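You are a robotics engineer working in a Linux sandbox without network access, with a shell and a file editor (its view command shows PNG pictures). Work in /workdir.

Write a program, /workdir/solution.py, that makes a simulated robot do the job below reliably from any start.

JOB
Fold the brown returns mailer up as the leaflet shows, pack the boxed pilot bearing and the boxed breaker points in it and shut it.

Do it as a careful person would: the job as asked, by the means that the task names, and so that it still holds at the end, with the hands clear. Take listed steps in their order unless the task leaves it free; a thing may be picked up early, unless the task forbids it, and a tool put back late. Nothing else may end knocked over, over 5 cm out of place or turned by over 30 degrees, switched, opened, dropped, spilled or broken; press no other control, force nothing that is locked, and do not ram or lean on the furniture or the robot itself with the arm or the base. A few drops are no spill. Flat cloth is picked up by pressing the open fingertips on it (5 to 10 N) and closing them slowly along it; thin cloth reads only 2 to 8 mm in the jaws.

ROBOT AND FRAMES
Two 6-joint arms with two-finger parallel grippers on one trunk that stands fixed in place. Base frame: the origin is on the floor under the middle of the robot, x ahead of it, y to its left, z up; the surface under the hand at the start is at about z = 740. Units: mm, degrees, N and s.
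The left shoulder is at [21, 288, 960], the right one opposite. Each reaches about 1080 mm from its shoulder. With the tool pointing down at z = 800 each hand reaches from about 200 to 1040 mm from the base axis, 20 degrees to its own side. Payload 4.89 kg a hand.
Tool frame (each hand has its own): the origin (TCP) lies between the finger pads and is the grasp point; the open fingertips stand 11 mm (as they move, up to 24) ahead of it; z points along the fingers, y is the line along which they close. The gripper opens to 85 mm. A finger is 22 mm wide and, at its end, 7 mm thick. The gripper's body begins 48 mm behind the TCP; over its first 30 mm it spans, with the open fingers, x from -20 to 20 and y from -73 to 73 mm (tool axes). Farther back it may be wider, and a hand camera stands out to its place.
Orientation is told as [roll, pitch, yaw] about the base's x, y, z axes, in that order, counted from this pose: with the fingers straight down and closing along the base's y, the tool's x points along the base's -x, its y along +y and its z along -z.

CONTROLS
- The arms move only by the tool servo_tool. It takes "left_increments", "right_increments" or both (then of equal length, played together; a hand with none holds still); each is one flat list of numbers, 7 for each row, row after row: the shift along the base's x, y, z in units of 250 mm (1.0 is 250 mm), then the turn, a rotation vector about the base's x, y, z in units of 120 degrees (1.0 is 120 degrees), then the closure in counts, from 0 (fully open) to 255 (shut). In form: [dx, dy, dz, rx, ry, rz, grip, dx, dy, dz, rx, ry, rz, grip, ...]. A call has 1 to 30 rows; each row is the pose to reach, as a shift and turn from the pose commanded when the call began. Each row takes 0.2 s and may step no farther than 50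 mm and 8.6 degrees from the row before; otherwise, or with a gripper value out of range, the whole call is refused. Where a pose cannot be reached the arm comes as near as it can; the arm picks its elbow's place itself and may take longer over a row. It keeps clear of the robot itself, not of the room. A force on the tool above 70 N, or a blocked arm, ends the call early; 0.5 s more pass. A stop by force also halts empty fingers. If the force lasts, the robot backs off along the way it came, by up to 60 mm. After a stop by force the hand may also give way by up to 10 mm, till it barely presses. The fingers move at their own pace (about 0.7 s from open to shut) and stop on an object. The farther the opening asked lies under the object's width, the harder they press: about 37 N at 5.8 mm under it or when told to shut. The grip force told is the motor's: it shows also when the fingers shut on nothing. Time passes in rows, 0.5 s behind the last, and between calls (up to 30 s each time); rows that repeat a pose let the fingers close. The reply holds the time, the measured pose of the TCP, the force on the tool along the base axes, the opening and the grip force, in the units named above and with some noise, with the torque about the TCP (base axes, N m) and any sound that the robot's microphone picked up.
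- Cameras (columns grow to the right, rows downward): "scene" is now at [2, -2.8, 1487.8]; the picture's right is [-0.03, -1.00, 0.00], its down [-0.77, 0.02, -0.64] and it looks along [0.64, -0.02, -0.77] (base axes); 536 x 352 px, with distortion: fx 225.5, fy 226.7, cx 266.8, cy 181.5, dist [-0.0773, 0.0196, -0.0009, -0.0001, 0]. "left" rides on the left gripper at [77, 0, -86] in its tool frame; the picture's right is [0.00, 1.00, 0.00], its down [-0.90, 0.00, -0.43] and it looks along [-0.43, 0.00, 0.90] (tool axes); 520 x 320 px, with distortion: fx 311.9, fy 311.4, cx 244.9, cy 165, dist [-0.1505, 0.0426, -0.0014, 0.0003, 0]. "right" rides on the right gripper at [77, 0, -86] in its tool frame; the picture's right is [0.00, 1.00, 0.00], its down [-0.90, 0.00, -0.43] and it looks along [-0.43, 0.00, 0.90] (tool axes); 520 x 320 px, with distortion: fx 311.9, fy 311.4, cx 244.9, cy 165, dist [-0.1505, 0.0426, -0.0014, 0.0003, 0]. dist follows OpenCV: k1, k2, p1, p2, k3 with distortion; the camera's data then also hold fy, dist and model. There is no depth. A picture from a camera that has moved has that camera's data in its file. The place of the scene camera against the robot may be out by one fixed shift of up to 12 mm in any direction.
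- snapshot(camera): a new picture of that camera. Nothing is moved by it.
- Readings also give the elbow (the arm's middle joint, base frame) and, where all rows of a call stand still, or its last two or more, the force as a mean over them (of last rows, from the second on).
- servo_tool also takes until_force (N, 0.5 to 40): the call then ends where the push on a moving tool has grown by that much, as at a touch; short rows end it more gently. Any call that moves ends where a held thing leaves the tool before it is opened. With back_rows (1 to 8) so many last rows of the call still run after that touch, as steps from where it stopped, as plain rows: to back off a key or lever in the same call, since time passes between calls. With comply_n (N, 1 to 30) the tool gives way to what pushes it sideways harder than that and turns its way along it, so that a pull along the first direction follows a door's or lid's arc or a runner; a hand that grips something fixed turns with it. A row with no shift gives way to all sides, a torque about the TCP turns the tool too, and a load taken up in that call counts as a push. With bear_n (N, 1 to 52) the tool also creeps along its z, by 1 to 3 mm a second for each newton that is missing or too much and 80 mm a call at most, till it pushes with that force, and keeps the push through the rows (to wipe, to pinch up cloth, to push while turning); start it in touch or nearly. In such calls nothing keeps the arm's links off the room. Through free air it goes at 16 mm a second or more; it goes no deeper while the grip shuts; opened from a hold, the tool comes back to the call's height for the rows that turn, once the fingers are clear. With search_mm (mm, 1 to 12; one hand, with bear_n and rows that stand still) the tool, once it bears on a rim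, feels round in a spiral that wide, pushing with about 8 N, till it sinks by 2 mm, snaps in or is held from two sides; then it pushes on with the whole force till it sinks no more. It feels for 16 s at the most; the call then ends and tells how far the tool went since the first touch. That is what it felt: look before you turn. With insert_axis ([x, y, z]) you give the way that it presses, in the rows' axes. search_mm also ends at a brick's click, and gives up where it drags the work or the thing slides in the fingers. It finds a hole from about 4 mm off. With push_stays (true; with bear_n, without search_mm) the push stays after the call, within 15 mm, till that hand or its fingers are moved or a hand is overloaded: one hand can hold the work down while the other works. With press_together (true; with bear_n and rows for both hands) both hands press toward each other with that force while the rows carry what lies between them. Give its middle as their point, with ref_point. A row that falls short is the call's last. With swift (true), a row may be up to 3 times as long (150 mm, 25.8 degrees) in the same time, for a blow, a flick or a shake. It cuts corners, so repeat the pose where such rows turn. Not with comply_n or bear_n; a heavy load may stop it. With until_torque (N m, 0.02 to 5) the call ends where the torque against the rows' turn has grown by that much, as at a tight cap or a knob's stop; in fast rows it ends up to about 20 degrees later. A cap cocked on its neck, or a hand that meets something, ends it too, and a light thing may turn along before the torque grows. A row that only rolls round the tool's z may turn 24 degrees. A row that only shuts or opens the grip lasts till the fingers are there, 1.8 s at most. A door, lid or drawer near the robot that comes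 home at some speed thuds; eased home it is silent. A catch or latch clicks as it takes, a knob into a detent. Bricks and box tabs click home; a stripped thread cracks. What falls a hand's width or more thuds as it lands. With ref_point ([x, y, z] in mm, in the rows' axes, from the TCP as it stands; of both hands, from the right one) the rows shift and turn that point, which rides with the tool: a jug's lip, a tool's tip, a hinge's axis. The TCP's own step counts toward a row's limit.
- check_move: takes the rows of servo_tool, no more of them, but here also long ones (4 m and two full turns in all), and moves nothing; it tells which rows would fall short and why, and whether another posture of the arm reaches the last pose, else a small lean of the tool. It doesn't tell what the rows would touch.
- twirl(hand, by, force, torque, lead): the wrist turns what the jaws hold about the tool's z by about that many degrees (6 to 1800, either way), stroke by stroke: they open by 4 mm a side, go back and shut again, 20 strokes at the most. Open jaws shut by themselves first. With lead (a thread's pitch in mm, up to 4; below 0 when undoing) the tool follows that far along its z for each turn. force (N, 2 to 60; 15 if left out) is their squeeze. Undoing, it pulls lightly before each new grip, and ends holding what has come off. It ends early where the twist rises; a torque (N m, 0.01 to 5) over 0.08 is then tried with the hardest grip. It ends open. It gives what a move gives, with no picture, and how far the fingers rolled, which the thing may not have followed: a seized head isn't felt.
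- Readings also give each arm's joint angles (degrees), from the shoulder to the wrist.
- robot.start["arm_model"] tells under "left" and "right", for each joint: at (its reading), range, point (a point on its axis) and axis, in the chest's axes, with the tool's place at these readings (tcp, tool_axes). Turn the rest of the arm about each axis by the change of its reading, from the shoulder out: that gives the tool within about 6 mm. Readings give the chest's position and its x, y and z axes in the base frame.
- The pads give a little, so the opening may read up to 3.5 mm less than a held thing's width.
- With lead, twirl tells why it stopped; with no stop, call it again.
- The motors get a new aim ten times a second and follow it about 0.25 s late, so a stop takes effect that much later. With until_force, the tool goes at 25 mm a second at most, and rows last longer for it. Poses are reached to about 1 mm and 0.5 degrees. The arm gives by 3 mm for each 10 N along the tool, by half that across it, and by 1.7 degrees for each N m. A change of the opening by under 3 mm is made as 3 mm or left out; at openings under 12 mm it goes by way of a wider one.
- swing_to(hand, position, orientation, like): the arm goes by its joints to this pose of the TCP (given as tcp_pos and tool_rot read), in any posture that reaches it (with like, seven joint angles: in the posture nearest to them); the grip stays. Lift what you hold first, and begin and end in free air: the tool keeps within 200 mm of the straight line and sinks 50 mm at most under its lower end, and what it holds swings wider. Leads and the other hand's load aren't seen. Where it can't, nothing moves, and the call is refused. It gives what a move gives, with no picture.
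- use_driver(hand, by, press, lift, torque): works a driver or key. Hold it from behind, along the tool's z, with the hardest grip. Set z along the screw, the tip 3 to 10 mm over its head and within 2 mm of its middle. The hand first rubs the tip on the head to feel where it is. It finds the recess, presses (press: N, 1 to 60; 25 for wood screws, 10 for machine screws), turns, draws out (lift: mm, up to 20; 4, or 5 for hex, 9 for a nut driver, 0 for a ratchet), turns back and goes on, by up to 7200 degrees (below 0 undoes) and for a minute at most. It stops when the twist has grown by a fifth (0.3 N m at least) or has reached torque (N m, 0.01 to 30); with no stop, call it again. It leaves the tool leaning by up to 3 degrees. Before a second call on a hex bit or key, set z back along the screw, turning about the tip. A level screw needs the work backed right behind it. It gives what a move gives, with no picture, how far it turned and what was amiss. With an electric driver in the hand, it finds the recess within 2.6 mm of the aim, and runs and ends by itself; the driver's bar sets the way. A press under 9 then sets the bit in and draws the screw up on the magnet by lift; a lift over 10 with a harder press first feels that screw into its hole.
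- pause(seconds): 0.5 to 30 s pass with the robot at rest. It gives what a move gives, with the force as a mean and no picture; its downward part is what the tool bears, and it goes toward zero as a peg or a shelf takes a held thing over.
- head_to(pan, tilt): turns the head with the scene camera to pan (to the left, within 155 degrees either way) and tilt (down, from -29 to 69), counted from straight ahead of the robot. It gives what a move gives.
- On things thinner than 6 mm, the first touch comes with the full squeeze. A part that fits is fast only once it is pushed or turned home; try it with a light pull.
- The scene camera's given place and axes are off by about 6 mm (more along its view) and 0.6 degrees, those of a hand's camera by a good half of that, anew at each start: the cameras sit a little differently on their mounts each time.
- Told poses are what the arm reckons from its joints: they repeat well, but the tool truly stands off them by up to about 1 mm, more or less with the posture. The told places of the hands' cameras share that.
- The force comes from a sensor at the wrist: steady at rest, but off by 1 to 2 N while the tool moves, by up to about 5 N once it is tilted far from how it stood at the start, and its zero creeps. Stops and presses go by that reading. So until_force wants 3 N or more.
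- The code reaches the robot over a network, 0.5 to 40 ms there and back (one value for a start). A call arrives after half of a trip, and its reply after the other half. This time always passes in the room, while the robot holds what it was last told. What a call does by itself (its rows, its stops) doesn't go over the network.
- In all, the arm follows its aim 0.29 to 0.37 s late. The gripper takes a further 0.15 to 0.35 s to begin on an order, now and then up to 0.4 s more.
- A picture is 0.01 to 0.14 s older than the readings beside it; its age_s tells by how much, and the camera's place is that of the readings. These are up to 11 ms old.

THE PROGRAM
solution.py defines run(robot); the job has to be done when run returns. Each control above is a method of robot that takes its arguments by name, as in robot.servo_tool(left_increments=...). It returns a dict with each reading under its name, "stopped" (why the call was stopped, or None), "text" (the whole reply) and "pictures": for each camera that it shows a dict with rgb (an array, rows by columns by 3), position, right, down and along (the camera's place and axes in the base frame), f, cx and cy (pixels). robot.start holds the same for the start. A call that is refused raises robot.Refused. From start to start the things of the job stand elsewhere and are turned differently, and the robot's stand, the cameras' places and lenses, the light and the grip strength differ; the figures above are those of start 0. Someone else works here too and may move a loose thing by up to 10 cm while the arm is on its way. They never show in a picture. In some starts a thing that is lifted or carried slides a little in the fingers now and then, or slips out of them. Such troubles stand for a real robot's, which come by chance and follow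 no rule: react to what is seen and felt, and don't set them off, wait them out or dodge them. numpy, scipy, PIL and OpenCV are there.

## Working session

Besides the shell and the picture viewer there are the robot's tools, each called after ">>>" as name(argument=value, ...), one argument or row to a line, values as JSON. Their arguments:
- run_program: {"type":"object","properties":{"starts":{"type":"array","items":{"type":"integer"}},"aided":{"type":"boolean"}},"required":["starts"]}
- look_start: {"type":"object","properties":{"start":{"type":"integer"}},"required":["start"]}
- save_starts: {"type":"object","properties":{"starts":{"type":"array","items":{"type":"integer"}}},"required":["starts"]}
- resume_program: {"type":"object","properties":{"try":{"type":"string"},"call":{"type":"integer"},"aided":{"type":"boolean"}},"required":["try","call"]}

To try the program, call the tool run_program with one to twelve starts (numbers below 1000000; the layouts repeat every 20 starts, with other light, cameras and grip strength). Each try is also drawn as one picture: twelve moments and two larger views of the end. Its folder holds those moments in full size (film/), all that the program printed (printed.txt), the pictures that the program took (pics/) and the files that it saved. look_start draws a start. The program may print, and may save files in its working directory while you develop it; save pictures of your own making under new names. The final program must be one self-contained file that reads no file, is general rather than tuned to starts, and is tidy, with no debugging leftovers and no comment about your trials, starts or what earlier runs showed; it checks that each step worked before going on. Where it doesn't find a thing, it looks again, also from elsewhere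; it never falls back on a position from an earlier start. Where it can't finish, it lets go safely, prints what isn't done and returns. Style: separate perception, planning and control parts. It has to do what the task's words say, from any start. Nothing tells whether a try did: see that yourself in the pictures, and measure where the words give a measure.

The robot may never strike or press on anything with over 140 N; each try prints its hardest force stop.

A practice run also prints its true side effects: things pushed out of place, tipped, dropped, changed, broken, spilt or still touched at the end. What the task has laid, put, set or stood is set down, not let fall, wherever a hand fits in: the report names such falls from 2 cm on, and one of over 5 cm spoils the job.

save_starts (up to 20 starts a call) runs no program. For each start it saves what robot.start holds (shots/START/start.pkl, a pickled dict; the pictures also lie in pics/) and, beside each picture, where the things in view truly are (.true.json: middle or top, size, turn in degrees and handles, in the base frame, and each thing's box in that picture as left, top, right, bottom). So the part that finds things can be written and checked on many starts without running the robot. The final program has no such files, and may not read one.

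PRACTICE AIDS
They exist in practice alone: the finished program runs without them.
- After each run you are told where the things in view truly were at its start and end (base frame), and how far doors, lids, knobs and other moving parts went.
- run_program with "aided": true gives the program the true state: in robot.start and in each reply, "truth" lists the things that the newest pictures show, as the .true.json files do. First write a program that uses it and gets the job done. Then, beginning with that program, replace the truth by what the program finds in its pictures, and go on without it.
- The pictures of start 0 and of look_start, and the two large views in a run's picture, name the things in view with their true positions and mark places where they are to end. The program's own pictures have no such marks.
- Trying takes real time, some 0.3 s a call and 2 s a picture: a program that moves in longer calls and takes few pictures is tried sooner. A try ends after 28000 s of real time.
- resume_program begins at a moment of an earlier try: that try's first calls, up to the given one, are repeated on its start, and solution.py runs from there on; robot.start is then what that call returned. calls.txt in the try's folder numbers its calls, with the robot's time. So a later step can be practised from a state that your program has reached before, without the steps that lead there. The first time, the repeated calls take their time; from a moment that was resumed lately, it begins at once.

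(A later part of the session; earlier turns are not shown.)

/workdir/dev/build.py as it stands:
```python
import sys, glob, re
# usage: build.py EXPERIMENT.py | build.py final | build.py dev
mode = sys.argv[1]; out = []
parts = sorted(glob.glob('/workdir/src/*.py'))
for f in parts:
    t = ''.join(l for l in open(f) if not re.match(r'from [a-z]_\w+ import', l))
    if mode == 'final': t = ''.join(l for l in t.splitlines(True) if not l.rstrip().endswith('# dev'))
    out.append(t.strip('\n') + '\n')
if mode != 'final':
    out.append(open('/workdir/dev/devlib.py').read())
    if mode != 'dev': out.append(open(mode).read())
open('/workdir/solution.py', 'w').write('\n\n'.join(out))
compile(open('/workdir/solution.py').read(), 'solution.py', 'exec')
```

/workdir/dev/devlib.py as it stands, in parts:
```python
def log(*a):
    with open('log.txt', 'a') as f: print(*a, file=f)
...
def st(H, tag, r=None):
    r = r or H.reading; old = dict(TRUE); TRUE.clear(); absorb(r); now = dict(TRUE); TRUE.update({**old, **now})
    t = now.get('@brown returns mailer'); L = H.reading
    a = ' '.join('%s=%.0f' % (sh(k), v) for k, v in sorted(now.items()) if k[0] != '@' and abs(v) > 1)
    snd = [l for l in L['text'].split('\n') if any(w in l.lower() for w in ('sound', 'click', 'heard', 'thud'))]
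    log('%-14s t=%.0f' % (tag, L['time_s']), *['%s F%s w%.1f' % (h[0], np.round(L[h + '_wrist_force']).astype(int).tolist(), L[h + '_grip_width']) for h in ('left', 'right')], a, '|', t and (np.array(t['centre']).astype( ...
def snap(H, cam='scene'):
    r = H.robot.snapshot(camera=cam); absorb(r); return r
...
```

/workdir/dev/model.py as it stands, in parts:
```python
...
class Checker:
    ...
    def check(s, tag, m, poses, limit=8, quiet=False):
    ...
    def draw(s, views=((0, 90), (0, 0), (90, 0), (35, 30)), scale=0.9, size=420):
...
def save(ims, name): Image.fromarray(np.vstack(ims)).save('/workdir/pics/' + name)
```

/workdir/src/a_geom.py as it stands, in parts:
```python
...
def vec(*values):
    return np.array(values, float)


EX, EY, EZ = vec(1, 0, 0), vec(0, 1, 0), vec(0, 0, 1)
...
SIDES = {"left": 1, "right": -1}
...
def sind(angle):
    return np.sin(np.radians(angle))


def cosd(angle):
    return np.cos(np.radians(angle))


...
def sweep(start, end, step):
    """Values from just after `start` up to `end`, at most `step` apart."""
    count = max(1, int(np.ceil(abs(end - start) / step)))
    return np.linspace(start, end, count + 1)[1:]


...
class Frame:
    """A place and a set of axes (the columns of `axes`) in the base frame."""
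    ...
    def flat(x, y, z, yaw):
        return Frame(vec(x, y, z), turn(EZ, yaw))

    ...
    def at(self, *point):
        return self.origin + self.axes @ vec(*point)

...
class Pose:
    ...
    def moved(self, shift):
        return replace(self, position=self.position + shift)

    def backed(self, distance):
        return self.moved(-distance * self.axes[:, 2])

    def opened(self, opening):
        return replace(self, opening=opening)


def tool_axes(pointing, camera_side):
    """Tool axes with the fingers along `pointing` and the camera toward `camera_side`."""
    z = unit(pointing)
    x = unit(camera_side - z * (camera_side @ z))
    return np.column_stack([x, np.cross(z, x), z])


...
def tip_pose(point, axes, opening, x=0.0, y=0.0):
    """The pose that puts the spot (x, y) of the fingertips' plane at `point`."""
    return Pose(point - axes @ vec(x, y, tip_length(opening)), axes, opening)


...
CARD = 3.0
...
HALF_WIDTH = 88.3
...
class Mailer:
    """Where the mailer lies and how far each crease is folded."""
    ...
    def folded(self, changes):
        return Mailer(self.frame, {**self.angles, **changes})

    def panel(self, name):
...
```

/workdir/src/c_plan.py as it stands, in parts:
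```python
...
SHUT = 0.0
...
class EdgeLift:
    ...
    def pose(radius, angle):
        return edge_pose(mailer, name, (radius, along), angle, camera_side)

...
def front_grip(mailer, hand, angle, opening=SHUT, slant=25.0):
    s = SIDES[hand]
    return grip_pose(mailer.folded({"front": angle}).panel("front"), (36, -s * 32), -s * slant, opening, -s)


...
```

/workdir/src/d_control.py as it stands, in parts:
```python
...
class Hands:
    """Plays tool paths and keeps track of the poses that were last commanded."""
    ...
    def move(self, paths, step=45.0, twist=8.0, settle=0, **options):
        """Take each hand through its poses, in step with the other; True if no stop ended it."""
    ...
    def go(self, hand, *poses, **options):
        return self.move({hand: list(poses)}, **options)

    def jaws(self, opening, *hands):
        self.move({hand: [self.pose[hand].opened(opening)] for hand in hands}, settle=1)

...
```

>>> run_program(
  starts=[0],
  aided=true,
)

```text
start 0: the program ran to its end; ended at 67 s after 30 calls; force stops 0; side effects: none; picture: runs/023_start0/film.png
truly, at the start (base frame, mm): brown returns mailer middle [596.0, -83.0, 741.0], turned -93.0 degrees; boxed pilot bearing middle [669.0, 228.0, 749.0], turned -128.0 degrees; brown returns mailer inside top [600.0, -83.0, 743.0], turned -93.0 degrees; boxed breaker points middle [590.0, -372.0, 749.0], turned -87.0 degrees; brown returns mailer left inner wall middle [606.0, 106.0, 741.0], turned to -0.0 degrees (shut 90.0, open 0.0); brown returns mailer left wall top middle [604.0, 72.0, 741.0], turned to -0.0 degrees (shut 90.0, open 0.0); brown returns mailer left front ear middle [520.0, 29.0, 741.0], turned to -0.0 degrees (shut 90.0, open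 0.0); brown returns mailer left outer wall middle [602.0, 37.0, 741.0], turned to -0.0 degrees (shut 90.0, open 0.0); brown returns mailer right inner wall middle [586.0, -271.0, 741.0], turned to -0.0 degrees (shut 90.0, open 0.0); brown returns mailer right wall top middle [587.0, -237.0, 741.0], turned to -0.0 degrees (shut 90.0, open 0.0); brown returns mailer left back ear middle [683.0, 20.0, 741.0], turned to 0.0 degrees (shut 90.0, open 0.0); brown returns mailer right outer wall middle [589.0, -202.0, 741.0], turned to -0.0 degrees (shut 90.0, open 0.0); brown returns mailer front wall middle [513.0, -78.0, 741.0], turned to 0.0 degrees (shut 90.0, open 0.0); brown returns mailer right back ear middle [671.0, -194.0, 741.0], turned to 0.0 degrees (shut 90.0, open 0.0); brown returns mailer right front ear middle [508.0, -186.0, 741.0], turned to -0.0 degrees (shut 90.0, open 0.0); brown returns mailer left lid wing middle [765.0, 9.0, 741.0], turned to 0.0 degrees (shut 90.0, open 0.0)
truly, at the end (base frame, mm): brown returns mailer middle [520.0, -51.0, 741.0], turned -90.0 degrees; boxed pilot bearing middle [669.0, 228.0, 749.0], turned -128.0 degrees; brown returns mailer inside top [524.0, -51.0, 743.0], turned -90.0 degrees; boxed breaker points middle [590.0, -372.0, 749.0], turned -87.0 degrees; brown returns mailer left lid wing middle [619.0, 48.0, 844.0], turned to 0.0 degrees (shut 90.0, open 0.0); brown returns mailer left back ear middle [578.0, 55.0, 772.0], turned to 20.5 degrees (shut 90.0, open 0.0); brown returns mailer left wall top middle [521.0, 104.0, 742.0], turned to 0.0 degrees (shut 90.0, open 0.0); brown returns mailer left outer wall middle [521.0, 69.0, 742.0], turned to 0.1 degrees (shut 90.0, open 0.0); brown returns mailer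 left inner wall middle [521.0, 138.0, 742.0], turned to 0.0 degrees (shut 90.0, open 0.0); brown returns mailer left front ear middle [459.0, 57.0, 770.0], turned to -1.1 degrees (shut 90.0, open 0.0); brown returns mailer lid middle [619.0, -52.0, 844.0], turned to 0.1 degrees (shut 90.0, open 0.0); brown returns mailer back wall middle [585.0, -51.0, 770.0], turned to 65.4 degrees (shut 90.0, open 0.0); brown returns mailer tuck flap middle [651.0, -52.0, 915.0], turned to 0.0 degrees (shut 90.0, open 0.0); brown returns mailer front wall middle [458.0, -51.0, 771.0], turned to 70.7 degrees (shut 90.0, open 0.0); brown returns mailer right inner wall middle [519.0, -240.0, 742.0], turned to 0.0 degrees (shut 90.0, open 0.0); brown returns mailer right lid wing middle [618.0, -152.0, 844.0], turned to 0.2 degrees (shut 90.0, open 0.0)
truly, parts that move: brown returns mailer left inner wall turns from 90 (shut) to 0 (open) degrees: -0 at the start, -0 to -0 on the way, 0 at the end; brown returns mailer left wall top turns from 90 (shut) to 0 (open) degrees: -0 at the start, -0.1 to -0 on the way, 0 at the end; brown returns mailer left front ear turns from 90 (shut) to 0 (open) degrees: -0 at the start, -4.8 to -0 on the way, -1.1 at the end; brown returns mailer left outer wall turns from 90 (shut) to 0 (open) degrees: -0 at the start, -0 to 0.8 on the way, 0.1 at the end; brown returns mailer right inner wall turns from 90 (shut) to 0 (open) degrees: -0 at the start, -0 to -0 on the way, 0 at the end; brown returns mailer right wall top turns from 90 (shut) to 0 (open) degrees: -0 at the start, -0 to -0 on the way, 0 at the end; brown returns mailer left back ear turns from 90 (shut) to 0 (open) degrees: 0 at the start, -0.7 to 73.2 on the way, 20.5 at the end;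 brown returns mailer right outer wall turns from 90 (shut) to 0 (open) degrees: -0 at the start, -0 to 0.2 on the way, 0.1 at the end
```

```bash
cd /workdir; cat runs/023*/log.txt
```

```text
press          t=5 l F[-8, 3, 30] w85.7 r F[0, -1, 2] w60.5  | ([596, -83, 741], -3.0, 0) 
    tips [-64.1 -29.7   4.2] [-1.245e+02 -2.970e+01  1.000e-01] err [-0.7  0.3  0.9] 0.1
bite           t=7 l F[-2, 2, 28] w86.0 r F[-11, -1, 2] w61.9  | ([598, -83, 741], -3.0, 0) 
lifted         t=11 l F[4, 0, 27] w86.0 r F[-13, 1, 3] w61.9 front=70 | ([599, -83, 741], -2.0, 0) 
released       t=13 l F[-2, 2, 28] w86.0 r F[0, 0, 1] w60.5 front=33 | ([599, -83, 741], -2.0, 0) 
pre            t=16 l F[-1, 0, 0] w85.1 r F[-1, -1, 1] w40.3 front=33 | ([598, -83, 742], -2.0, 0) 
grip           t=20 l F[-1, 0, 0] w85.1 r F[1, 0, 5] w3.2 front=44 | ([600, -83, 741], -3.0, 0) 
up             t=22 l F[-1, 0, -1] w85.1 r F[3, 2, 9] w3.2 front=88 | ([600, -83, 741], -3.0, 0) 
carried        t=24 l F[-1, 0, 0] w85.1 r F[4, -2, 10] w3.2 front=88 | ([524, -52, 741], 0.0, 0) 
over           t=26 l F[-1, 0, 0] w85.1 r F[-1, -1, 5] w3.2 front=139 Lfe=-5 Rfe=-5 | ([517, -51, 741], 0.0, 0) 
hold           t=29 l F[0, 0, 0] w85.1 r F[-2, -2, 11] w3.2 front=91 Lfe=-1 Rfe=-1 | ([519, -51, 742], 0.0, 0) 
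beside         t=34 l F[0, 0, 2] w60.8 r F[-2, -2, 10] w3.2 front=90 Lfe=-1 Rfe=-1 | ([519, -51, 741], 0.0, 0) 
    tips [76.  78.4  4.3] [7.60e+01 1.39e+02 1.00e-01] err [-0.5 -0.3  0.9] 0.1
bite           t=36 l F[4, 10, 0] w61.9 r F[-3, -7, 12] w3.2 front=91 Lfe=-1 Rfe=-1 | ([519, -53, 741], -1.0, 0) 
lifted         t=40 l F[1, 2, 3] w61.6 r F[-3, -7, 12] w3.2 front=91 Lbe=73 Lfe=-1 Rfe=-1 | ([520, -53, 741], -1.0, 0) 
released       t=41 l F[-1, 0, 0] w60.8 r F[-2, -5, 13] w3.2 front=90 Lbe=35 Lfe=-1 Rfe=-1 | ([520, -52, 741], -1.0, 0) 
pre            t=44 l F[0, -2, -1] w40.9 r F[-1, -4, 11] w3.2 front=90 Lbe=35 Lfe=-1 Rfe=-1 | ([520, -52, 741], 0.0, 0) 
grip           t=47 l F[-1, -3, 2] w2.9 r F[0, -2, 11] w2.9 front=90 Lbe=60 Lfe=-1 Rfe=-1 | ([520, -51, 742], 0.0, 0) 
wall up        t=51 l F[3, 2, 1] w3.2 r F[0, -2, 11] w2.9 back=95 front=91 Lfe=-1 Rfe=-1 | ([520, -51, 742], 0.0, 1) 
let go         t=58 l F[0, 0, 1] w3.2 r F[0, 0, 0] w30.1 back=95 front=72 Lfe=-1 | ([519, -52, 742], 0.0, 1) 
over           t=60 l F[-1, 2, 4] w3.2 r F[0, -1, 0] w30.1 back=136 front=71 Lfe=-1 Rbe=-2 | ([520, -51, 743], 1.0, 1) 
back           t=64 l F[0, 0, 0] w3.2 r F[0, -1, 0] w30.1 back=74 front=71 Lbe=26 Lfe=-1 Rbe=-1 | ([520, -51, 742], 0.0, 0) 
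free           t=67 l F[-1, 0, 0] w30.1 r F[0, 0, 1] w30.1 back=65 front=71 Lbe=20 Lfe=-1 | ([520, -51, 741], 0.0, 0) 
free           t=67 l F[-1, 0, 0] w30.1 r F[0, 0, 1] w30.1 back=65 front=71 Lbe=20 Lfe=-1 | ([520, -51, 741], 0.0, 0) 
```

View /workdir/runs/023_start0/film.png

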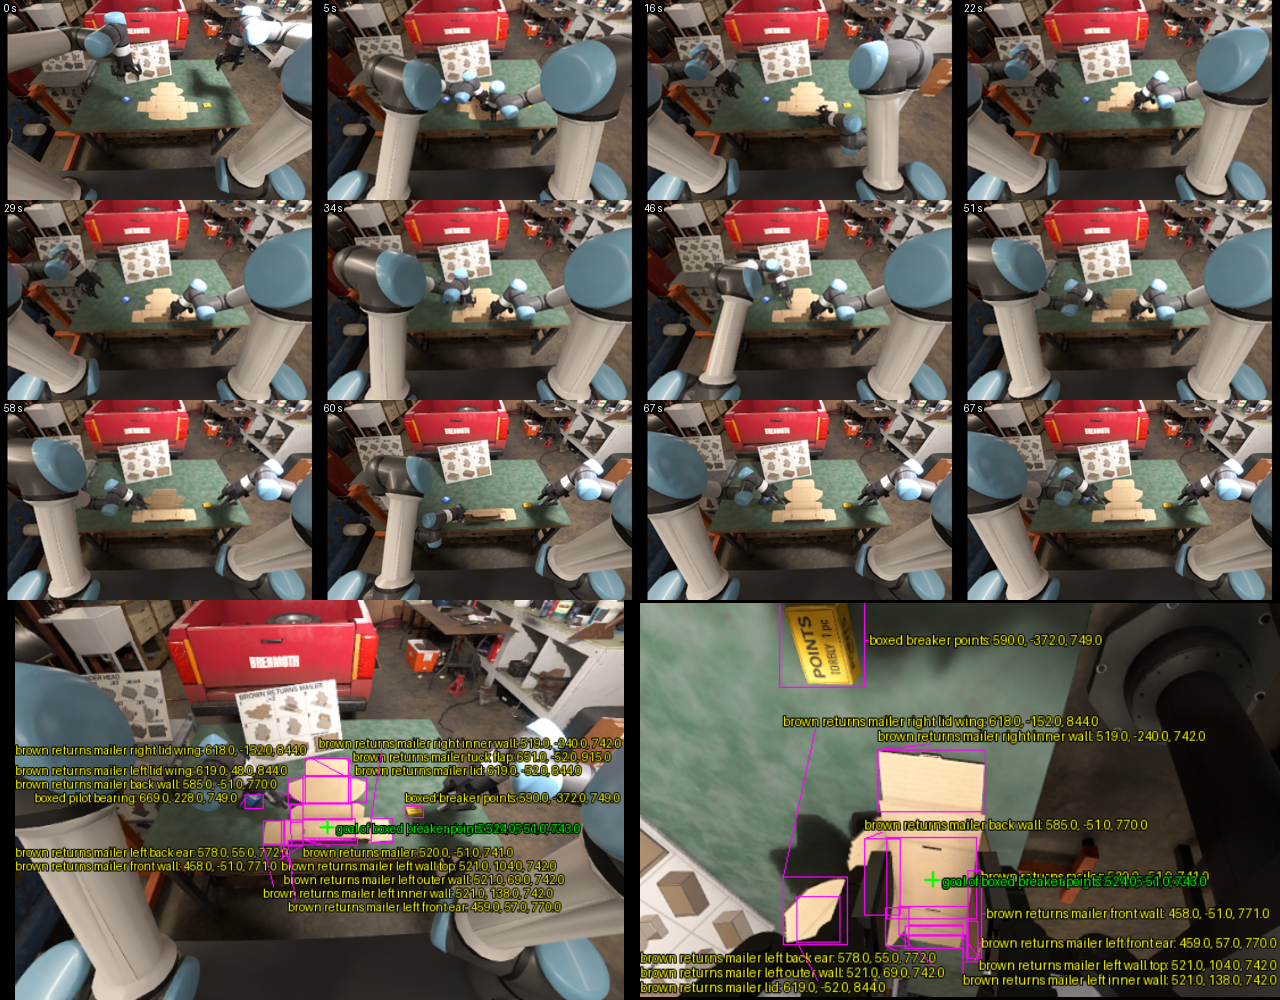

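```bash
cd /workdir; cat runs/023*/calls.txt | tr '\n' ';'; ls runs/023*/film runs/023*/pics
```

```text
1 3.7 s servo_tool;2 5.4 s servo_tool;3 7.3 s servo_tool;4 11.2 s servo_tool;5 13.3 s servo_tool;6 16.2 s servo_tool;7 17.8 s servo_tool;8 19.5 s servo_tool;9 21.6 s servo_tool;10 23.7 s servo_tool;11 26.4 s servo_tool;12 28.7 s servo_tool;13 32.2 s servo_tool;14 33.9 s servo_tool;15 35.8 s servo_tool;16 39.5 s servo_tool;17 41.4 s servo_tool;18 43.7 s servo_tool;19 45.8 s servo_tool;20 47.3 s servo_tool;21 51.4 s servo_tool;22 52.5 s servo_tool;23 55.1 s servo_tool;24 57.6 s servo_tool;25 60.3 s servo_tool;26 60.3 s snapshot;27 64.0 s servo_tool;28 65.5 s servo_tool;29 66.7 s servo_tool;30 66.7 s snapshot;runs/023_start0/film:
00_0s.png
01_5s.png
02_16s.png
03_22s.png
04_29s.png
05_34s.png
06_46s.png
07_51s.png
08_58s.png
09_60s.png
10_67s.png
11_67s.png

runs/023_start0/pics:
000_left.json
000_left.png
000_right.json
000_right.png
000_scene.json
000_scene.png
036_scene.json
036_scene.png
041_scene.json
041_scene.png
```

```bash
cd /workdir; cat >> src/c_plan.py <<'E'


def ear_pose(mailer, side, wall, angle):
    """The shut fingertips low on the outer face of an ear that is folded by `angle`."""
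    s, end = SIDES[side], 1 if wall == "back" else -1
    name = f"{side} {wall} ear"
    point = mailer.folded({name: angle}).panel(name).at(32, -s * end * 15, -CARD / 2 - 9)
    swing = np.interp(angle, (0, 60, 160), (35, 20, -15))
    lean = mailer.frame.axes @ vec(end * sind(swing), s * cosd(swing), 0)
    return tip_pose(point, tool_axes(-EZ * cosd(38) - lean * sind(38), lean), SHUT)


def ear_push(mailer, side, wall):
    """Poses that come down behind an ear, fold it nearly flat and leave it."""
    push = [ear_pose(mailer, side, wall, angle) for angle in np.linspace(-18, 165, 16)]
    leave = [ear_pose(mailer, side, wall, angle) for angle in np.linspace(150, 60, 5)]
    return [push[0].backed(70)] + push, leave + [leave[-1].backed(70)]


def side_pose(mailer, side, y, z, lean, opening=SHUT):
    """The tip of the inner finger at (y, z) from a side wall's crease; the jaws close across that wall."""
    s = SIDES[side]
    forward, left, up = mailer.frame.axes.T
    axes = tool_axes(-up * cosd(lean) - s * left * sind(lean), -forward)
    return tip_pose(mailer.frame.at(0, s * (HALF_WIDTH + y), z), axes, opening, y=-s * opening / 2)
E
cat > dev/c3.py <<'E'
from model import *
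from c_plan import *
m = Mailer(Frame.flat(520, -50, 740, 0), {'front': 80, 'back': 66}); C = Checker(); ims=[]
hold = front_grip(m, 'right', 80)
for wall in ('back', 'front'):
    for a in (-18, 30, 90, 130, 165):
        mm = m.folded({'left %s ear' % wall: max(a, 0)})
        C.check('%s %d' % (wall, a), mm, {'left': ear_pose(m, 'left', wall, a), 'right': hold})
        if a in (165,): ims.append(C.draw())
    m = m.folded({'left %s ear' % wall: 88})
m = m.folded({'front': 90}); hold = front_grip(m, 'right', 90)
for y, z, lean, w, o, t in ((118, 14, 50, 0, 10, 0), (80, 80, 40, 0, 48, 0), (8, 112, 25, 0, 90, 0), (-28, 95, 20, 0, 90, 25), (-38, 67, 18, 46, 90, 45), (-36, 33, 5, 44, 90, 65), (-8, 30, 0, 10, 90, 90)):
    C.check('roll %d %d' % (y, z), m.folded({'left outer': o, 'left top': t, 'left inner': t}), {'left': side_pose(m, 'left', y, z, lean, w), 'right': hold})
    if z in (67,): ims.append(C.draw())
save(ims, 'c3.png')
E
cd dev; python3 c3.py
```

```text
back -18 l q=[8, 43, 93, 116, 57, -123] pad/table=0 pad/Lbackear=6 link/table=7 link/Lbackear=0 | r q=[14, 23, 136, 174, 68, -75] pad/front=0 link/front=2
back 30 l q=[7, 38, 102, 125, 55, -115] pad/Lbackear=0 link/Lbackear=0 body/Lwing=8 | r q=[14, 23, 136, 174, 68, -75] pad/front=0 link/front=2
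back 90 l q=[9, 34, 115, 148, 52, -91] pad/Lbackear=0 link/Lbackear=5 link/Lwing=0 | r q=[14, 23, 136, 174, 68, -75] pad/front=0 link/front=2
back 130 l q=[12, 35, 119, 166, 54, -70] pad/Lbackear=0 link/Lbackear=5 link/Lwing=7 | r q=[14, 23, 136, 174, 68, -75] pad/front=0 link/front=2
back 165 l q=[14, 38, 119, 178, 58, -55] pad/Lbackear=2 link/Lbackear=4 link/Lwing=3 | r q=[14, 23, 136, 174, 68, -75] pad/front=0 link/front=2
front -18 l q=[16, 36, 143, 210, 67, -32] pad/table=6 pad/Lfrontear=7 link/Lfrontear=6 | r q=[14, 23, 136, 174, 68, -75] pad/front=0 link/front=2
front 30 l q=[12, 34, 139, 200, 62, -44] pad/Lfrontear=0 pad/Louter=8 link/Lfrontear=0 | r q=[14, 23, 136, 174, 68, -75] pad/front=0 link/front=2
front 90 l q=[11, 32, 130, 177, 55, -65] pad/Lfrontear=0 link/Lfrontear=5 | r q=[14, 23, 136, 174, 68, -75] pad/front=0 link/front=2
front 130 l q=[12, 33, 123, 162, 52, -80] pad/Lfrontear=0 link/Lfrontear=3 | r q=[14, 23, 136, 174, 68, -75] pad/front=0 link/front=2
front 165 l q=[14, 33, 119, 151, 52, -91] pad/Lfrontear=0 link/front=1 link/Lfrontear=1 | r q=[14, 23, 136, 174, 68, -75] pad/front=0 link/front=2
roll 118 14 l q=[-9, 33, 130, 152, 41, -14] pad/Linner=0 link/Linner=0 | r q=[12, 22, 129, 157, 66, -77] pad/front=0 link/front=2
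roll 80 80 l q=[0, 21, 127, 148, 50, -1] pad/Linner=0 link/Linner=0 | r q=[12, 22, 129, 157, 66, -77] pad/front=0 link/front=2
roll 8 112 l q=[15, 19, 117, 143, 66, 16] pad/Linner=0 link/Linner=0 | r q=[12, 22, 129, 157, 66, -77] pad/front=0 link/front=2
roll -28 95 l q=[21, 23, 112, 143, 71, 22] pad/Linner=0 link/Linner=4 | r q=[12, 22, 129, 157, 66, -77] pad/front=0 link/front=2
roll -38 67 l q=[21, 27, 113, 147, 73, 22] pad/Lfrontear=7 pad/Louter=4 pad/Linner=0 link/Linner=5 | r q=[12, 22, 129, 157, 66, -77] pad/front=0 link/front=2
roll -36 33 l q=[26, 31, 108, 141, 86, 26] pad/Louter=6 pad/Linner=0 link/Linner=1 | r q=[12, 22, 129, 157, 66, -77] pad/front=0 link/front=2
roll -8 30 l q=[27, 31, 106, 137, 90, 27] pad/Lfrontear=2 pad/Lbackear=4 pad/Louter=0 pad/Ltop=1 pad/Linner=0 link/Louter=6 link/Ltop=6 link/Linner=6 | r q=[12, 22, 129, 157, 66, -77] pad/front=0 link/front=2
```

View /workdir/pics/c3.png

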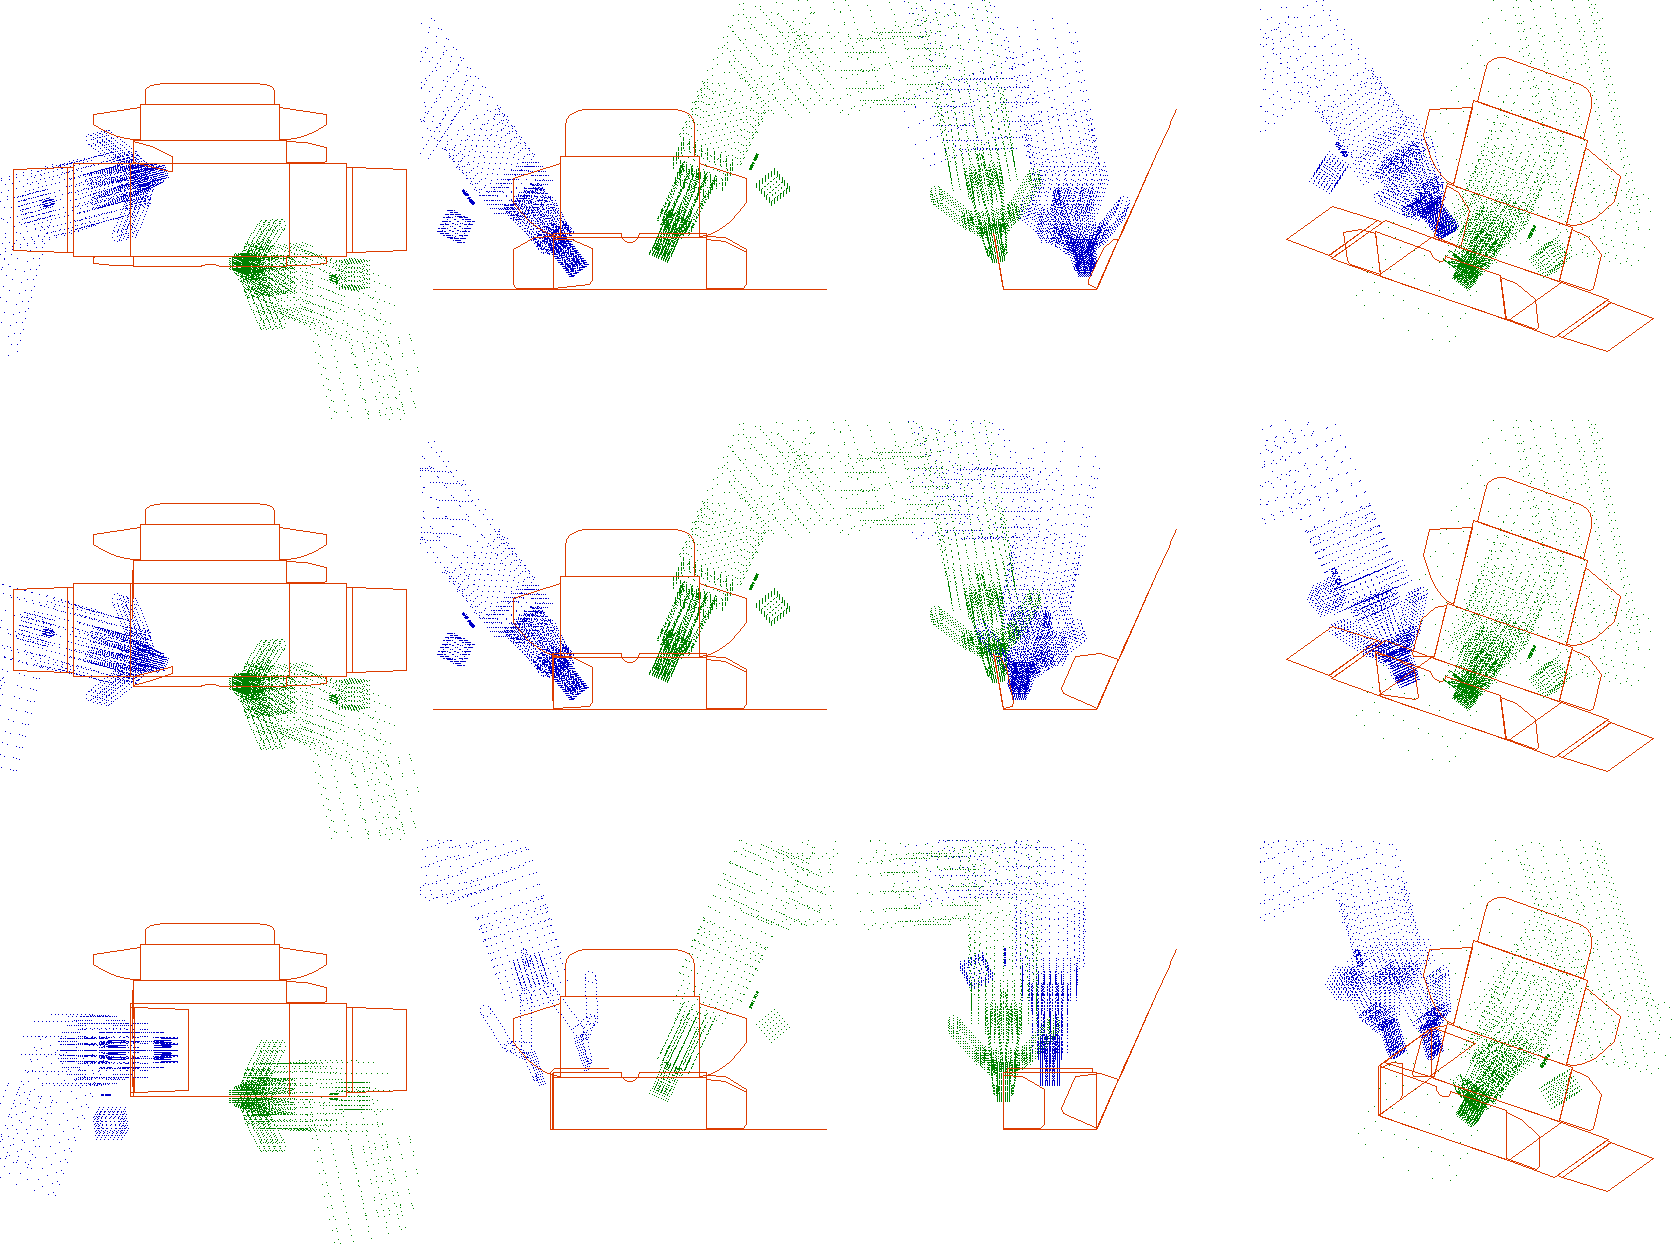

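```bash
cd /workdir; python3 - <<'E'
p='src/c_plan.py'; t=open(p).read()
t=t.replace("""    swing = np.interp(angle, (0, 60, 160), (35, 20, -15))
""","""    point[2] = max(point[2], mailer.frame.origin[2] + 14)
    swing = np.interp(angle, (0, 50, 100, 160), (45, 25, -5, -18))
""")
open(p,'w').write(t)
E
cat > dev/e4.py <<'E'
def run(robot):
    H = Hands(robot); m = Mailer(Frame.flat(520, -50, 740, 0), {'front': 80, 'back': 66})
    g = front_grip(m, 'right', 72, 40)
    H.move({'left': [H.pose['left'].moved(vec(0, 60, 80))], 'right': [g.backed(70)]})
    H.go('right', g, step=15); H.jaws(SHUT, 'right'); H.go('right', front_grip(m, 'right', 80)); st(H, 'grip')
    for wall in ('back', 'front'):
        push, leave = ear_push(m, 'left', wall)
        H.go('left', push[0].moved(vec(0, 40, 40)), push[0]); H.go('left', *push[1:9], step=15); st(H, wall + ' half')
        H.go('left', *push[9:], step=12); st(H, wall + ' pushed')
        H.go('left', *leave, step=25); st(H, wall + ' left')
    up = Mailer(Frame.flat(520, -50, 785, 0))
    H.move({'right': [front_grip(up, 'right', 68)], 'left': [side_pose(m, 'left', 170, 80, 50), side_pose(m, 'left', 150, 9, 50)]}, step=30); st(H, 'raised')
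    st(H, 'raised', snap(H))
    H.go('left', side_pose(m, 'left', 114, 9, 50), step=15); st(H, 'under')
    arc = lambda a: side_pose(m, 'left', 112 * cosd(a) + 8 * sind(a), 1.5 + 112 * sind(a) - 8 * cosd(a), np.interp(a, (20, 90), (50, 25)))
    H.move({'right': [front_grip(m, 'right', 80)], 'left': [arc(25)]}, step=10); st(H, 'down')
    H.move({'right': [front_grip(m, 'right', 90)], 'left': [arc(a) for a in sweep(25, 60, 7)]}); st(H, 'arc60')
    H.go('left', *[arc(a) for a in sweep(60, 90, 7)]); st(H, 'arc90')
    def over(a, w=SHUT, r=42): return side_pose(m, 'left', -3 - r * sind(a) + 8 * cosd(a), 64.5 + r * cosd(a) + 8 * sind(a), 22, w)
    H.go('left', *[over(a) for a in sweep(0, 45, 10)]); st(H, 'over45')
    H.go('left', *[over(a) for a in sweep(45, 80, 10)]); st(H, 'over80')
    H.go('left', side_pose(m, 'left', -40, 72, 20, 52), settle=1); st(H, 'opened')
    H.go('left', side_pose(m, 'left', -38, 55, 12, 46), step=6); st(H, 'd55')
    H.go('left', side_pose(m, 'left', -36, 30, 0, 42), step=6); st(H, 'd30'); snap(H, 'left')
    for w in (30, 20, 12, 6):
        H.go('left', side_pose(m, 'left', 2.5 - max(w, 10), 30, 0, max(w, 10)).opened(w), settle=2); st(H, 'w%d' % w)
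    log(H.reading['text'])
    H.jaws(34, 'left'); st(H, 'open'); snap(H, 'left')
E
python3 dev/build.py dev/e4.py
```

```text
(no output)
```

>>> resume_program(
  try="023_start0",
  call=30,
  aided=true,
)

```text
start 0: the program ran to its end; ended at 127 s after 30 calls; force stops 0; side effects: return box front is still touched; return box left inner is still touched; return box left roll is still touched; picture: runs/024_start0/film.png
truly, at the start (base frame, mm): brown returns mailer middle [596.0, -83.0, 741.0], turned -93.0 degrees; boxed pilot bearing middle [669.0, 228.0, 749.0], turned -128.0 degrees; brown returns mailer inside top [600.0, -83.0, 743.0], turned -93.0 degrees; boxed breaker points middle [590.0, -372.0, 749.0], turned -87.0 degrees; brown returns mailer left inner wall middle [606.0, 106.0, 741.0], turned to -0.0 degrees (shut 90.0, open 0.0); brown returns mailer left wall top middle [604.0, 72.0, 741.0], turned to -0.0 degrees (shut 90.0, open 0.0); brown returns mailer left front ear middle [520.0, 29.0, 741.0], turned to -0.0 degrees (shut 90.0, open 0.0); brown returns mailer left outer wall middle [602.0, 37.0, 741.0], turned to -0.0 degrees (shut 90.0, open 0.0); brown returns mailer right inner wall middle [586.0, -271.0, 741.0], turned to -0.0 degrees (shut 90.0, open 0.0); brown returns mailer right wall top middle [587.0, -237.0, 741.0], turned to -0.0 degrees (shut 90.0, open 0.0); brown returns mailer left back ear middle [683.0, 20.0, 741.0], turned to 0.0 degrees (shut 90.0, open 0.0); brown returns mailer right outer wall middle [589.0, -202.0, 741.0], turned to -0.0 degrees (shut 90.0, open 0.0); brown returns mailer front wall middle [513.0, -78.0, 741.0], turned to 0.0 degrees (shut 90.0, open 0.0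); brown returns mailer right back ear middle [671.0, -194.0, 741.0], turned to 0.0 degrees (shut 90.0, open 0.0); brown returns mailer right front ear middle [508.0, -186.0, 741.0], turned to -0.0 degrees (shut 90.0, open 0.0); brown returns mailer left lid wing middle [765.0, 9.0, 741.0], turned to 0.0 degrees (shut 90.0, open 0.0)
truly, at the end (base frame, mm): brown returns mailer middle [519.0, -49.0, 742.0], turned -89.0 degrees; boxed pilot bearing middle [669.0, 228.0, 749.0], turned -128.0 degrees; brown returns mailer inside top [523.0, -49.0, 743.0], turned -89.0 degrees; brown returns mailer left wall top middle [518.0, 39.0, 806.0], turned to 57.5 degrees (shut 90.0, open 0.0); brown returns mailer left inner wall middle [518.0, 20.0, 782.0], turned to 93.0 degrees (shut 90.0, open 0.0); brown returns mailer left outer wall middle [518.0, 40.0, 773.0], turned to 87.5 degrees (shut 90.0, open 0.0); brown returns mailer left front ear middle [489.0, 36.0, 772.0], turned to 89.3 degrees (shut 90.0, open 0.0); brown returns mailer front wall middle [468.0, -50.0, 773.0], turned to 89.8 degrees (shut 90.0, open 0.0); brown returns mailer left back ear middle [566.0, 37.0, 779.0], turned to 87.9 degrees (shut 90.0, open 0.0); brown returns mailer right front ear middle [468.0, -157.0, 773.0], turned to -1.0 degrees (shut 90.0, open 0.0); brown returns mailer back wall middle [587.0, -49.0, 769.0], turned to 58.6 degrees (shut 90.0, open 0.0); brown returns mailer right outer wall middle [521.0, -169.0, 743.0], turned to 0.2 degrees (shut 90.0, open 0.0); brown returns mailer left lid wing middle [628.0, 52.0, 838.0], turned to 1.2 degrees (shut 90.0, open 0.0); brown returns mailer right wall top middle [521.0, -204.0, 743.0], turned to 0.0 degrees (shut 90.0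, open 0.0); brown returns mailer lid middle [629.0, -48.0, 838.0], turned to -0.0 degrees (shut 90.0, open 0.0); brown returns mailer right back ear middle [588.0, -156.0, 768.0], turned to -1.3 degrees (shut 90.0, open 0.0)
truly, parts that move: brown returns mailer left inner wall turns from 90 (shut) to 0 (open) degrees: -0 at the start, -0 to 108.4 on the way, 93 at the end; brown returns mailer left wall top turns from 90 (shut) to 0 (open) degrees: -0 at the start, -0.1 to 73.8 on the way, 57.5 at the end; brown returns mailer left front ear turns from 90 (shut) to 0 (open) degrees: -0 at the start, -4.8 to 161.1 on the way, 89.3 at the end; brown returns mailer left outer wall turns from 90 (shut) to 0 (open) degrees: -0 at the start, -0 to 90.4 on the way, 87.5 at the end; brown returns mailer right inner wall turns from 90 (shut) to 0 (open) degrees: -0 at the start, -0 to -0 on the way, 0 at the end; brown returns mailer right wall top turns from 90 (shut) to 0 (open) degrees: -0 at the start, -0 to -0 on the way, 0 at the end; brown returns mailer left back ear turns from 90 (shut) to 0 (open) degrees: 0 at the start, -0.7 to 151.2 on the way, 87.9 at the end; brown returns mailer right outer wall turns from 90 (shut) to 0 (open) degrees: -0 at the start, -0 to 0.3 on the way, 0.2 at the end
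```

```bash
cd /workdir; cat runs/024*/log.txt
```

```text
grip           t=73 l F[-1, 0, 0] w30.1 r F[0, -1, 2] w3.2 back=63 front=80 Lfe=-1 Rbe=-1 Rfe=-1 | ([520, -50, 742], 0.0, 0) 
back half      t=79 l F[1, 0, 0] w0.0 r F[0, -2, 0] w2.9 back=63 front=80 Lbe=68 Lfe=-1 Lwing=1 Rbe=-1 Rfe=-1 | ([520, -50, 742], 0.0, 0) 
back pushed    t=82 l F[-2, 1, 0] w0.0 r F[1, -1, 1] w2.9 back=56 front=80 Lbe=151 Lfe=-1 Lwing=1 Rfe=-1 | ([521, -51, 742], 0.0, 0) 
back left      t=84 l F[0, 0, -1] w0.0 r F[0, -1, 1] w2.9 back=56 front=80 Lbe=77 Lfe=-1 Lwing=1 Rbe=-1 Rfe=-1 | ([520, -50, 742], 0.0, 0) 
front half     t=90 l F[-2, 2, -1] w0.0 r F[0, -2, 2] w3.2 back=57 front=80 Lbe=77 Lfe=64 Lwing=1 Rbe=-1 Rfe=-1 | ([521, -51, 742], 0.0, 0) 
front pushed   t=92 l F[1, 1, -1] w0.0 r F[-1, -1, 1] w2.9 back=57 front=80 Lbe=77 Lfe=161 Lwing=1 Rbe=-1 Rfe=-1 | ([520, -50, 742], 0.0, 0) 
front left     t=95 l F[-1, 0, 0] w0.0 r F[0, -1, 1] w2.9 back=57 front=80 Lbe=77 Lfe=82 Rbe=-1 Rfe=-1 | ([520, -50, 742], 0.0, 0) 
raised         t=99 l F[-1, 0, 0] w0.0 r F[1, -1, 0] w2.9 back=57 front=43 Lbe=77 Lfe=82 Rbe=-1 Rfe=-1 | ([515, -51, 764], 0.0, 25) 
raised         t=99 l F[-1, 0, 0] w0.0 r F[1, -1, 0] w2.9 back=57 front=43 Lbe=77 Lfe=82 Rbe=-1 Rfe=-1 | ([515, -51, 764], 0.0, 25) 
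under          t=100 l F[6, 19, 0] w0.0 r F[-7, -19, 3] w3.2 back=57 front=53 Lbe=77 Lfe=82 Linner=6 Louter=5 Ltop=5 Rbe=-1 Rfe=-1 | ([513, -63, 767], 0.0, 18) 
down           t=102 l F[-1, 1, 0] w0.0 r F[1, -3, 6] w3.2 back=56 front=79 Lbe=77 Lfe=82 Linner=8 Louter=22 Ltop=9 Lwing=1 Rbe=-1 Rfe=-1 | ([522, -53, 743], -1.0, 1) 
arc60          t=104 l F[-1, 0, -1] w0.0 r F[1, -2, 3] w2.9 back=56 front=89 Lbe=77 Lfe=86 Linner=6 Louter=56 Ltop=7 Lwing=1 Rbe=-1 Rfe=-1 | ([521, -52, 742], 0.0, 1) 
arc90          t=105 l F[0, 1, 0] w0.0 r F[1, -2, 3] w2.9 back=56 front=89 Lbe=86 Lfe=89 Linner=5 Louter=85 Ltop=6 Lwing=1 Rbe=-1 Rfe=-1 | ([521, -52, 742], 0.0, 1) 
over45         t=107 l F[0, 2, 1] w0.0 r F[0, -3, 3] w2.9 back=56 front=89 Lbe=91 Lfe=90 Linner=13 Louter=90 Ltop=27 Lwing=1 Rfe=-1 | ([521, -52, 742], 0.0, 0) 
over80         t=108 l F[0, 1, 3] w0.0 r F[1, -2, 2] w2.9 back=57 front=89 Lbe=93 Lfe=90 Linner=13 Louter=90 Ltop=59 Lwing=1 Rfe=-1 | ([521, -52, 742], 0.0, 1) 
opened         t=110 l F[0, 0, 4] w53.3 r F[0, -1, 2] w2.9 back=58 front=90 Lbe=77 Lfe=88 Linner=30 Louter=69 Ltop=74 Lwing=1 Rfe=-1 | ([521, -52, 742], 0.0, 0) 
d55            t=111 l F[-2, -1, 11] w48.8 r F[1, -1, 1] w2.9 back=58 front=90 Lbe=80 Lfe=88 Linner=76 Louter=75 Ltop=42 Lwing=1 Rfe=-1 | ([521, -52, 742], 0.0, 0) 
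d30            t=114 l F[0, -8, 9] w46.1 r F[2, 2, 3] w2.9 back=58 front=90 Lbe=87 Lfe=89 Linner=106 Louter=87 Ltop=37 Lwing=1 | ([521, -51, 742], 0.0, 1) 
w30            t=115 l F[0, -7, 9] w35.3 r F[2, 3, 3] w2.9 back=58 front=90 Lbe=88 Lfe=89 Linner=104 Louter=88 Ltop=48 Lwing=1 | ([521, -51, 742], 0.0, 1) 
w20            t=116 l F[-1, -13, 8] w35.3 r F[3, 8, 2] w3.2 back=58 front=90 Lbe=88 Lfe=89 Linner=106 Louter=88 Ltop=49 Lwing=1 | ([521, -49, 742], 0.0, 1) 
w12            t=118 l F[-1, -15, 8] w35.3 r F[3, 10, 2] w3.2 back=58 front=89 Lbe=88 Lfe=89 Linner=107 Louter=88 Ltop=49 Lwing=1 Rbe=-1 | ([520, -48, 742], 1.0, 1) 
w6             t=124 l F[-2, -14, 8] w35.3 r F[3, 11, 2] w3.2 back=58 front=89 Lbe=89 Lfe=89 Linner=108 Louter=89 Ltop=50 Lwing=1 Rbe=-1 | ([520, -47, 742], 1.0, 0) 
time_s: 123.9
left_tcp_pos: [519.4, 31.5, 798.2]
left_tool_rot: [-0.7, -0.1, -0.3]
left_wrist_force: [-2.3, -13.5, 7.7]
left_mean force: [-2.35, -13.6, 7.62]
left_torque: [0.05, 0.01, 0.05]
left_grip_width: 35.3
left_grip_force: 16.0
left_joint angles: [27.1, 30.6, 0.0, 106.3, 137.3, 89.4, 26.8]
left_elbow: [249.8, 314.9, 1326.1]
right_tcp_pos: [468.5, -89.2, 800.2]
right_tool_rot: [-0.4, -25.6, 90.7]
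right_wrist_force: [3.3, 10.8, 1.8]
right_mean force: [3.14, 10.83, 1.62]
right_torque: [0.38, -0.12, 0.2]
right_grip_width: 3.2
right_grip_force: 32.1
right_joint angles: [12.3, 22.3, 0.0, 129.3, 157.6, 65.1, -76.9]
right_elbow: [215.9, -379.1, 1353.0]
left joints allow a turn about the tool's z of: [200.0, -140.0]
chest position: [-0.2, 0.1, 960.0]
chest axes: [[1.0, 0.0, 0.0002], [0.0, 1.0, 0.0], [-0.0002, 0.0, 1.0]]
head pan, tilt: [-1.8, 50.4]
open           t=127 l F[0, -2, 6] w37.3 r F[0, 3, 2] w3.2 back=59 front=90 Lbe=88 Lfe=89 Linner=93 Louter=88 Ltop=58 Lwing=1 | ([519, -49, 742], 1.0, 0) 
```

```bash
cd /workdir; ls runs/024*/pics runs/024*/film; cat runs/024*/calls.txt | tail -32 | tr '\n' ';'; python3 - <<'E'
from PIL import Image; import glob
f=sorted(glob.glob('runs/024*/pics/*_left.png'))[-2:]
ims=[Image.open(x).resize((1040,640),Image.LANCZOS) for x in f]
W=Image.new('RGB',(1040,1280)); [W.paste(i,(0,640*k)) for k,i in enumerate(ims)]; W.save('pics/t.png')
E
```

```text
runs/024_start0/film:
00_0s.png
01_11s.png
02_22s.png
03_34s.png
04_46s.png
05_58s.png
06_72s.png
07_84s.png
08_95s.png
09_105s.png
10_118s.png
11_127s.png

runs/024_start0/pics:
042_scene.json
042_scene.png
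061_scene.json
061_scene.png
073_left.json
073_left.png
081_left.json
081_left.png
29 66.7 s servo_tool;30 66.7 s snapshot;31 69.0 s servo_tool;32 70.7 s servo_tool;33 72.4 s servo_tool;34 73.4 s servo_tool;35 76.3 s servo_tool;36 79.4 s servo_tool;37 81.7 s servo_tool;38 84.4 s servo_tool;39 87.1 s servo_tool;40 90.2 s servo_tool;41 92.5 s servo_tool;42 95.2 s servo_tool;43 98.6 s servo_tool;44 98.6 s snapshot;45 99.9 s servo_tool;46 101.6 s servo_tool;47 103.5 s servo_tool;48 105.2 s servo_tool;49 107.0 s servo_tool;50 108.5 s servo_tool;51 110.2 s servo_tool;52 111.3 s servo_tool;53 113.8 s servo_tool;54 113.8 s snapshot;55 115.2 s servo_tool;56 116.5 s servo_tool;57 117.8 s servo_tool;58 123.9 s servo_tool;59 127.4 s servo_tool;60 127.4 s snapshot;
```

View /workdir/pics/t.png

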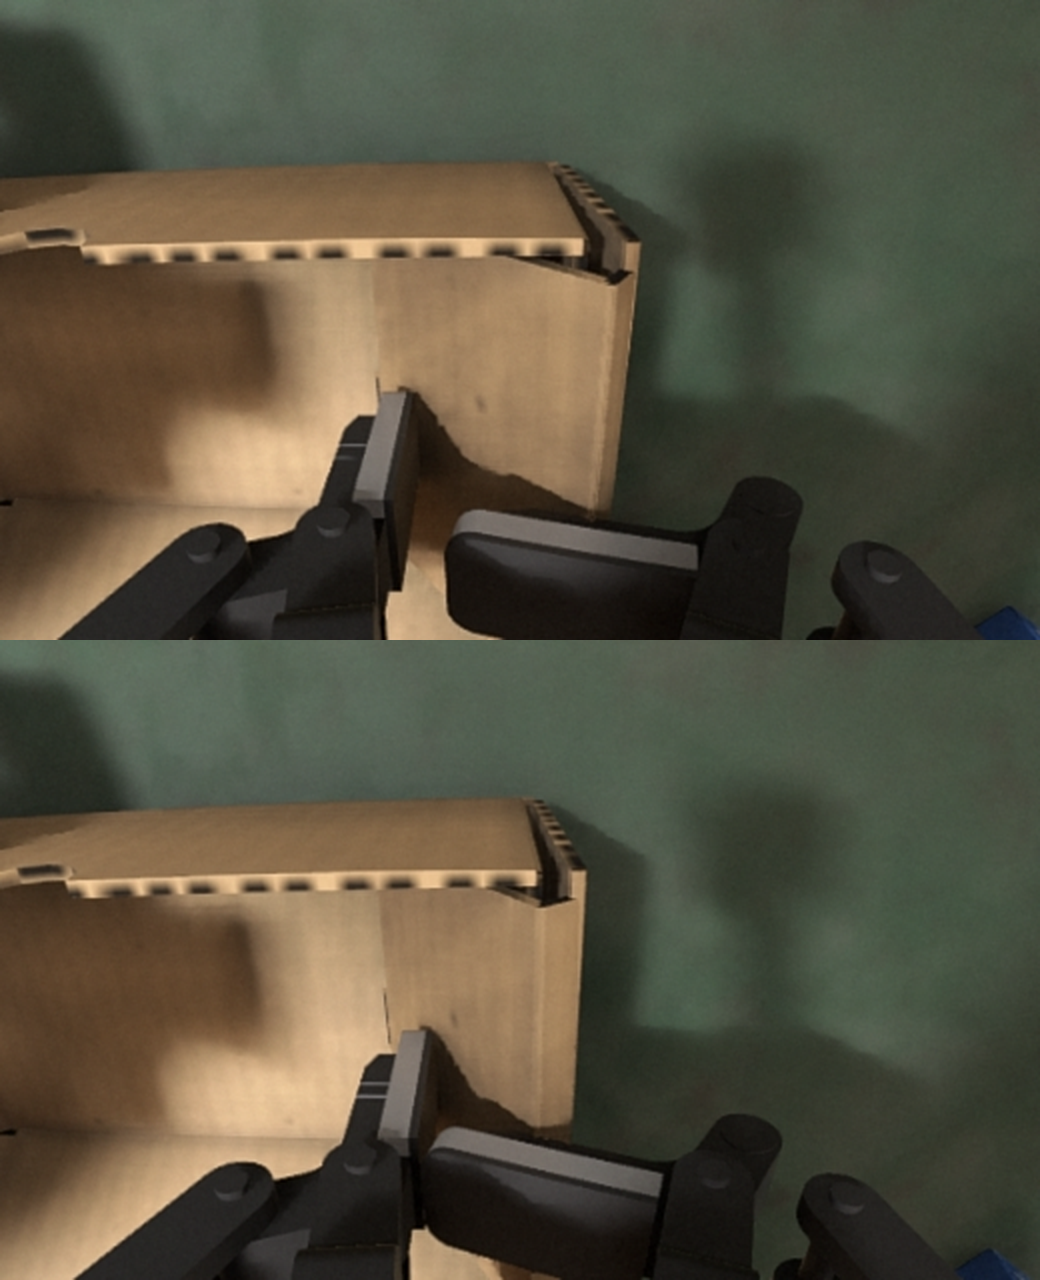

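```bash
cd /workdir
cat > dev/e4.py <<'E'
def run(robot):
    H = Hands(robot); m = Mailer(Frame.flat(520, -52, 740, 0), {'front': 90, 'back': 66})
    H.pose['left'] = H.pose['left'].opened(0); H.pose['right'] = H.pose['right'].opened(0)
    S = lambda *a: side_pose(m, 'left', *a)
    H.go('left', S(-36, 80, 0), step=5); st(H, 'level')
    H.go('left', *[S(-36, 80, 0, w) for w in sweep(0, 66, 8)], settle=2); st(H, 'opened')
    H.go('left', S(-36, 76, 10, 66), S(-36, 70, 20, 60), S(-36, 66, 20, 50), step=4, twist=4, settle=1); st(H, 'tilt')
    H.go('left', S(-36, 50, 12, 44), step=4); st(H, 'd50')
    H.go('left', S(-34, 32, 0, 38), step=4); st(H, 'd30'); snap(H, 'left')
    for w in (28, 20, 14, 10, 4):
        H.go('left', S(2.5 - max(w, 10), 32, 0, max(w, 10)).opened(w), settle=2); st(H, 'w%d' % w)
    H.go('left', H.pose['left'].moved(-4 * EZ), step=2); st(H, 'down4')
    H.go('left', H.pose['left'].moved(-4 * EZ), step=2); st(H, 'down8')
    log(H.reading['text'])
    H.go('left', S(-18, 32, 0, 30), settle=3); st(H, 'open'); snap(H, 'left')
E
python3 dev/build.py dev/e4.py
```

```text
(no output)
```

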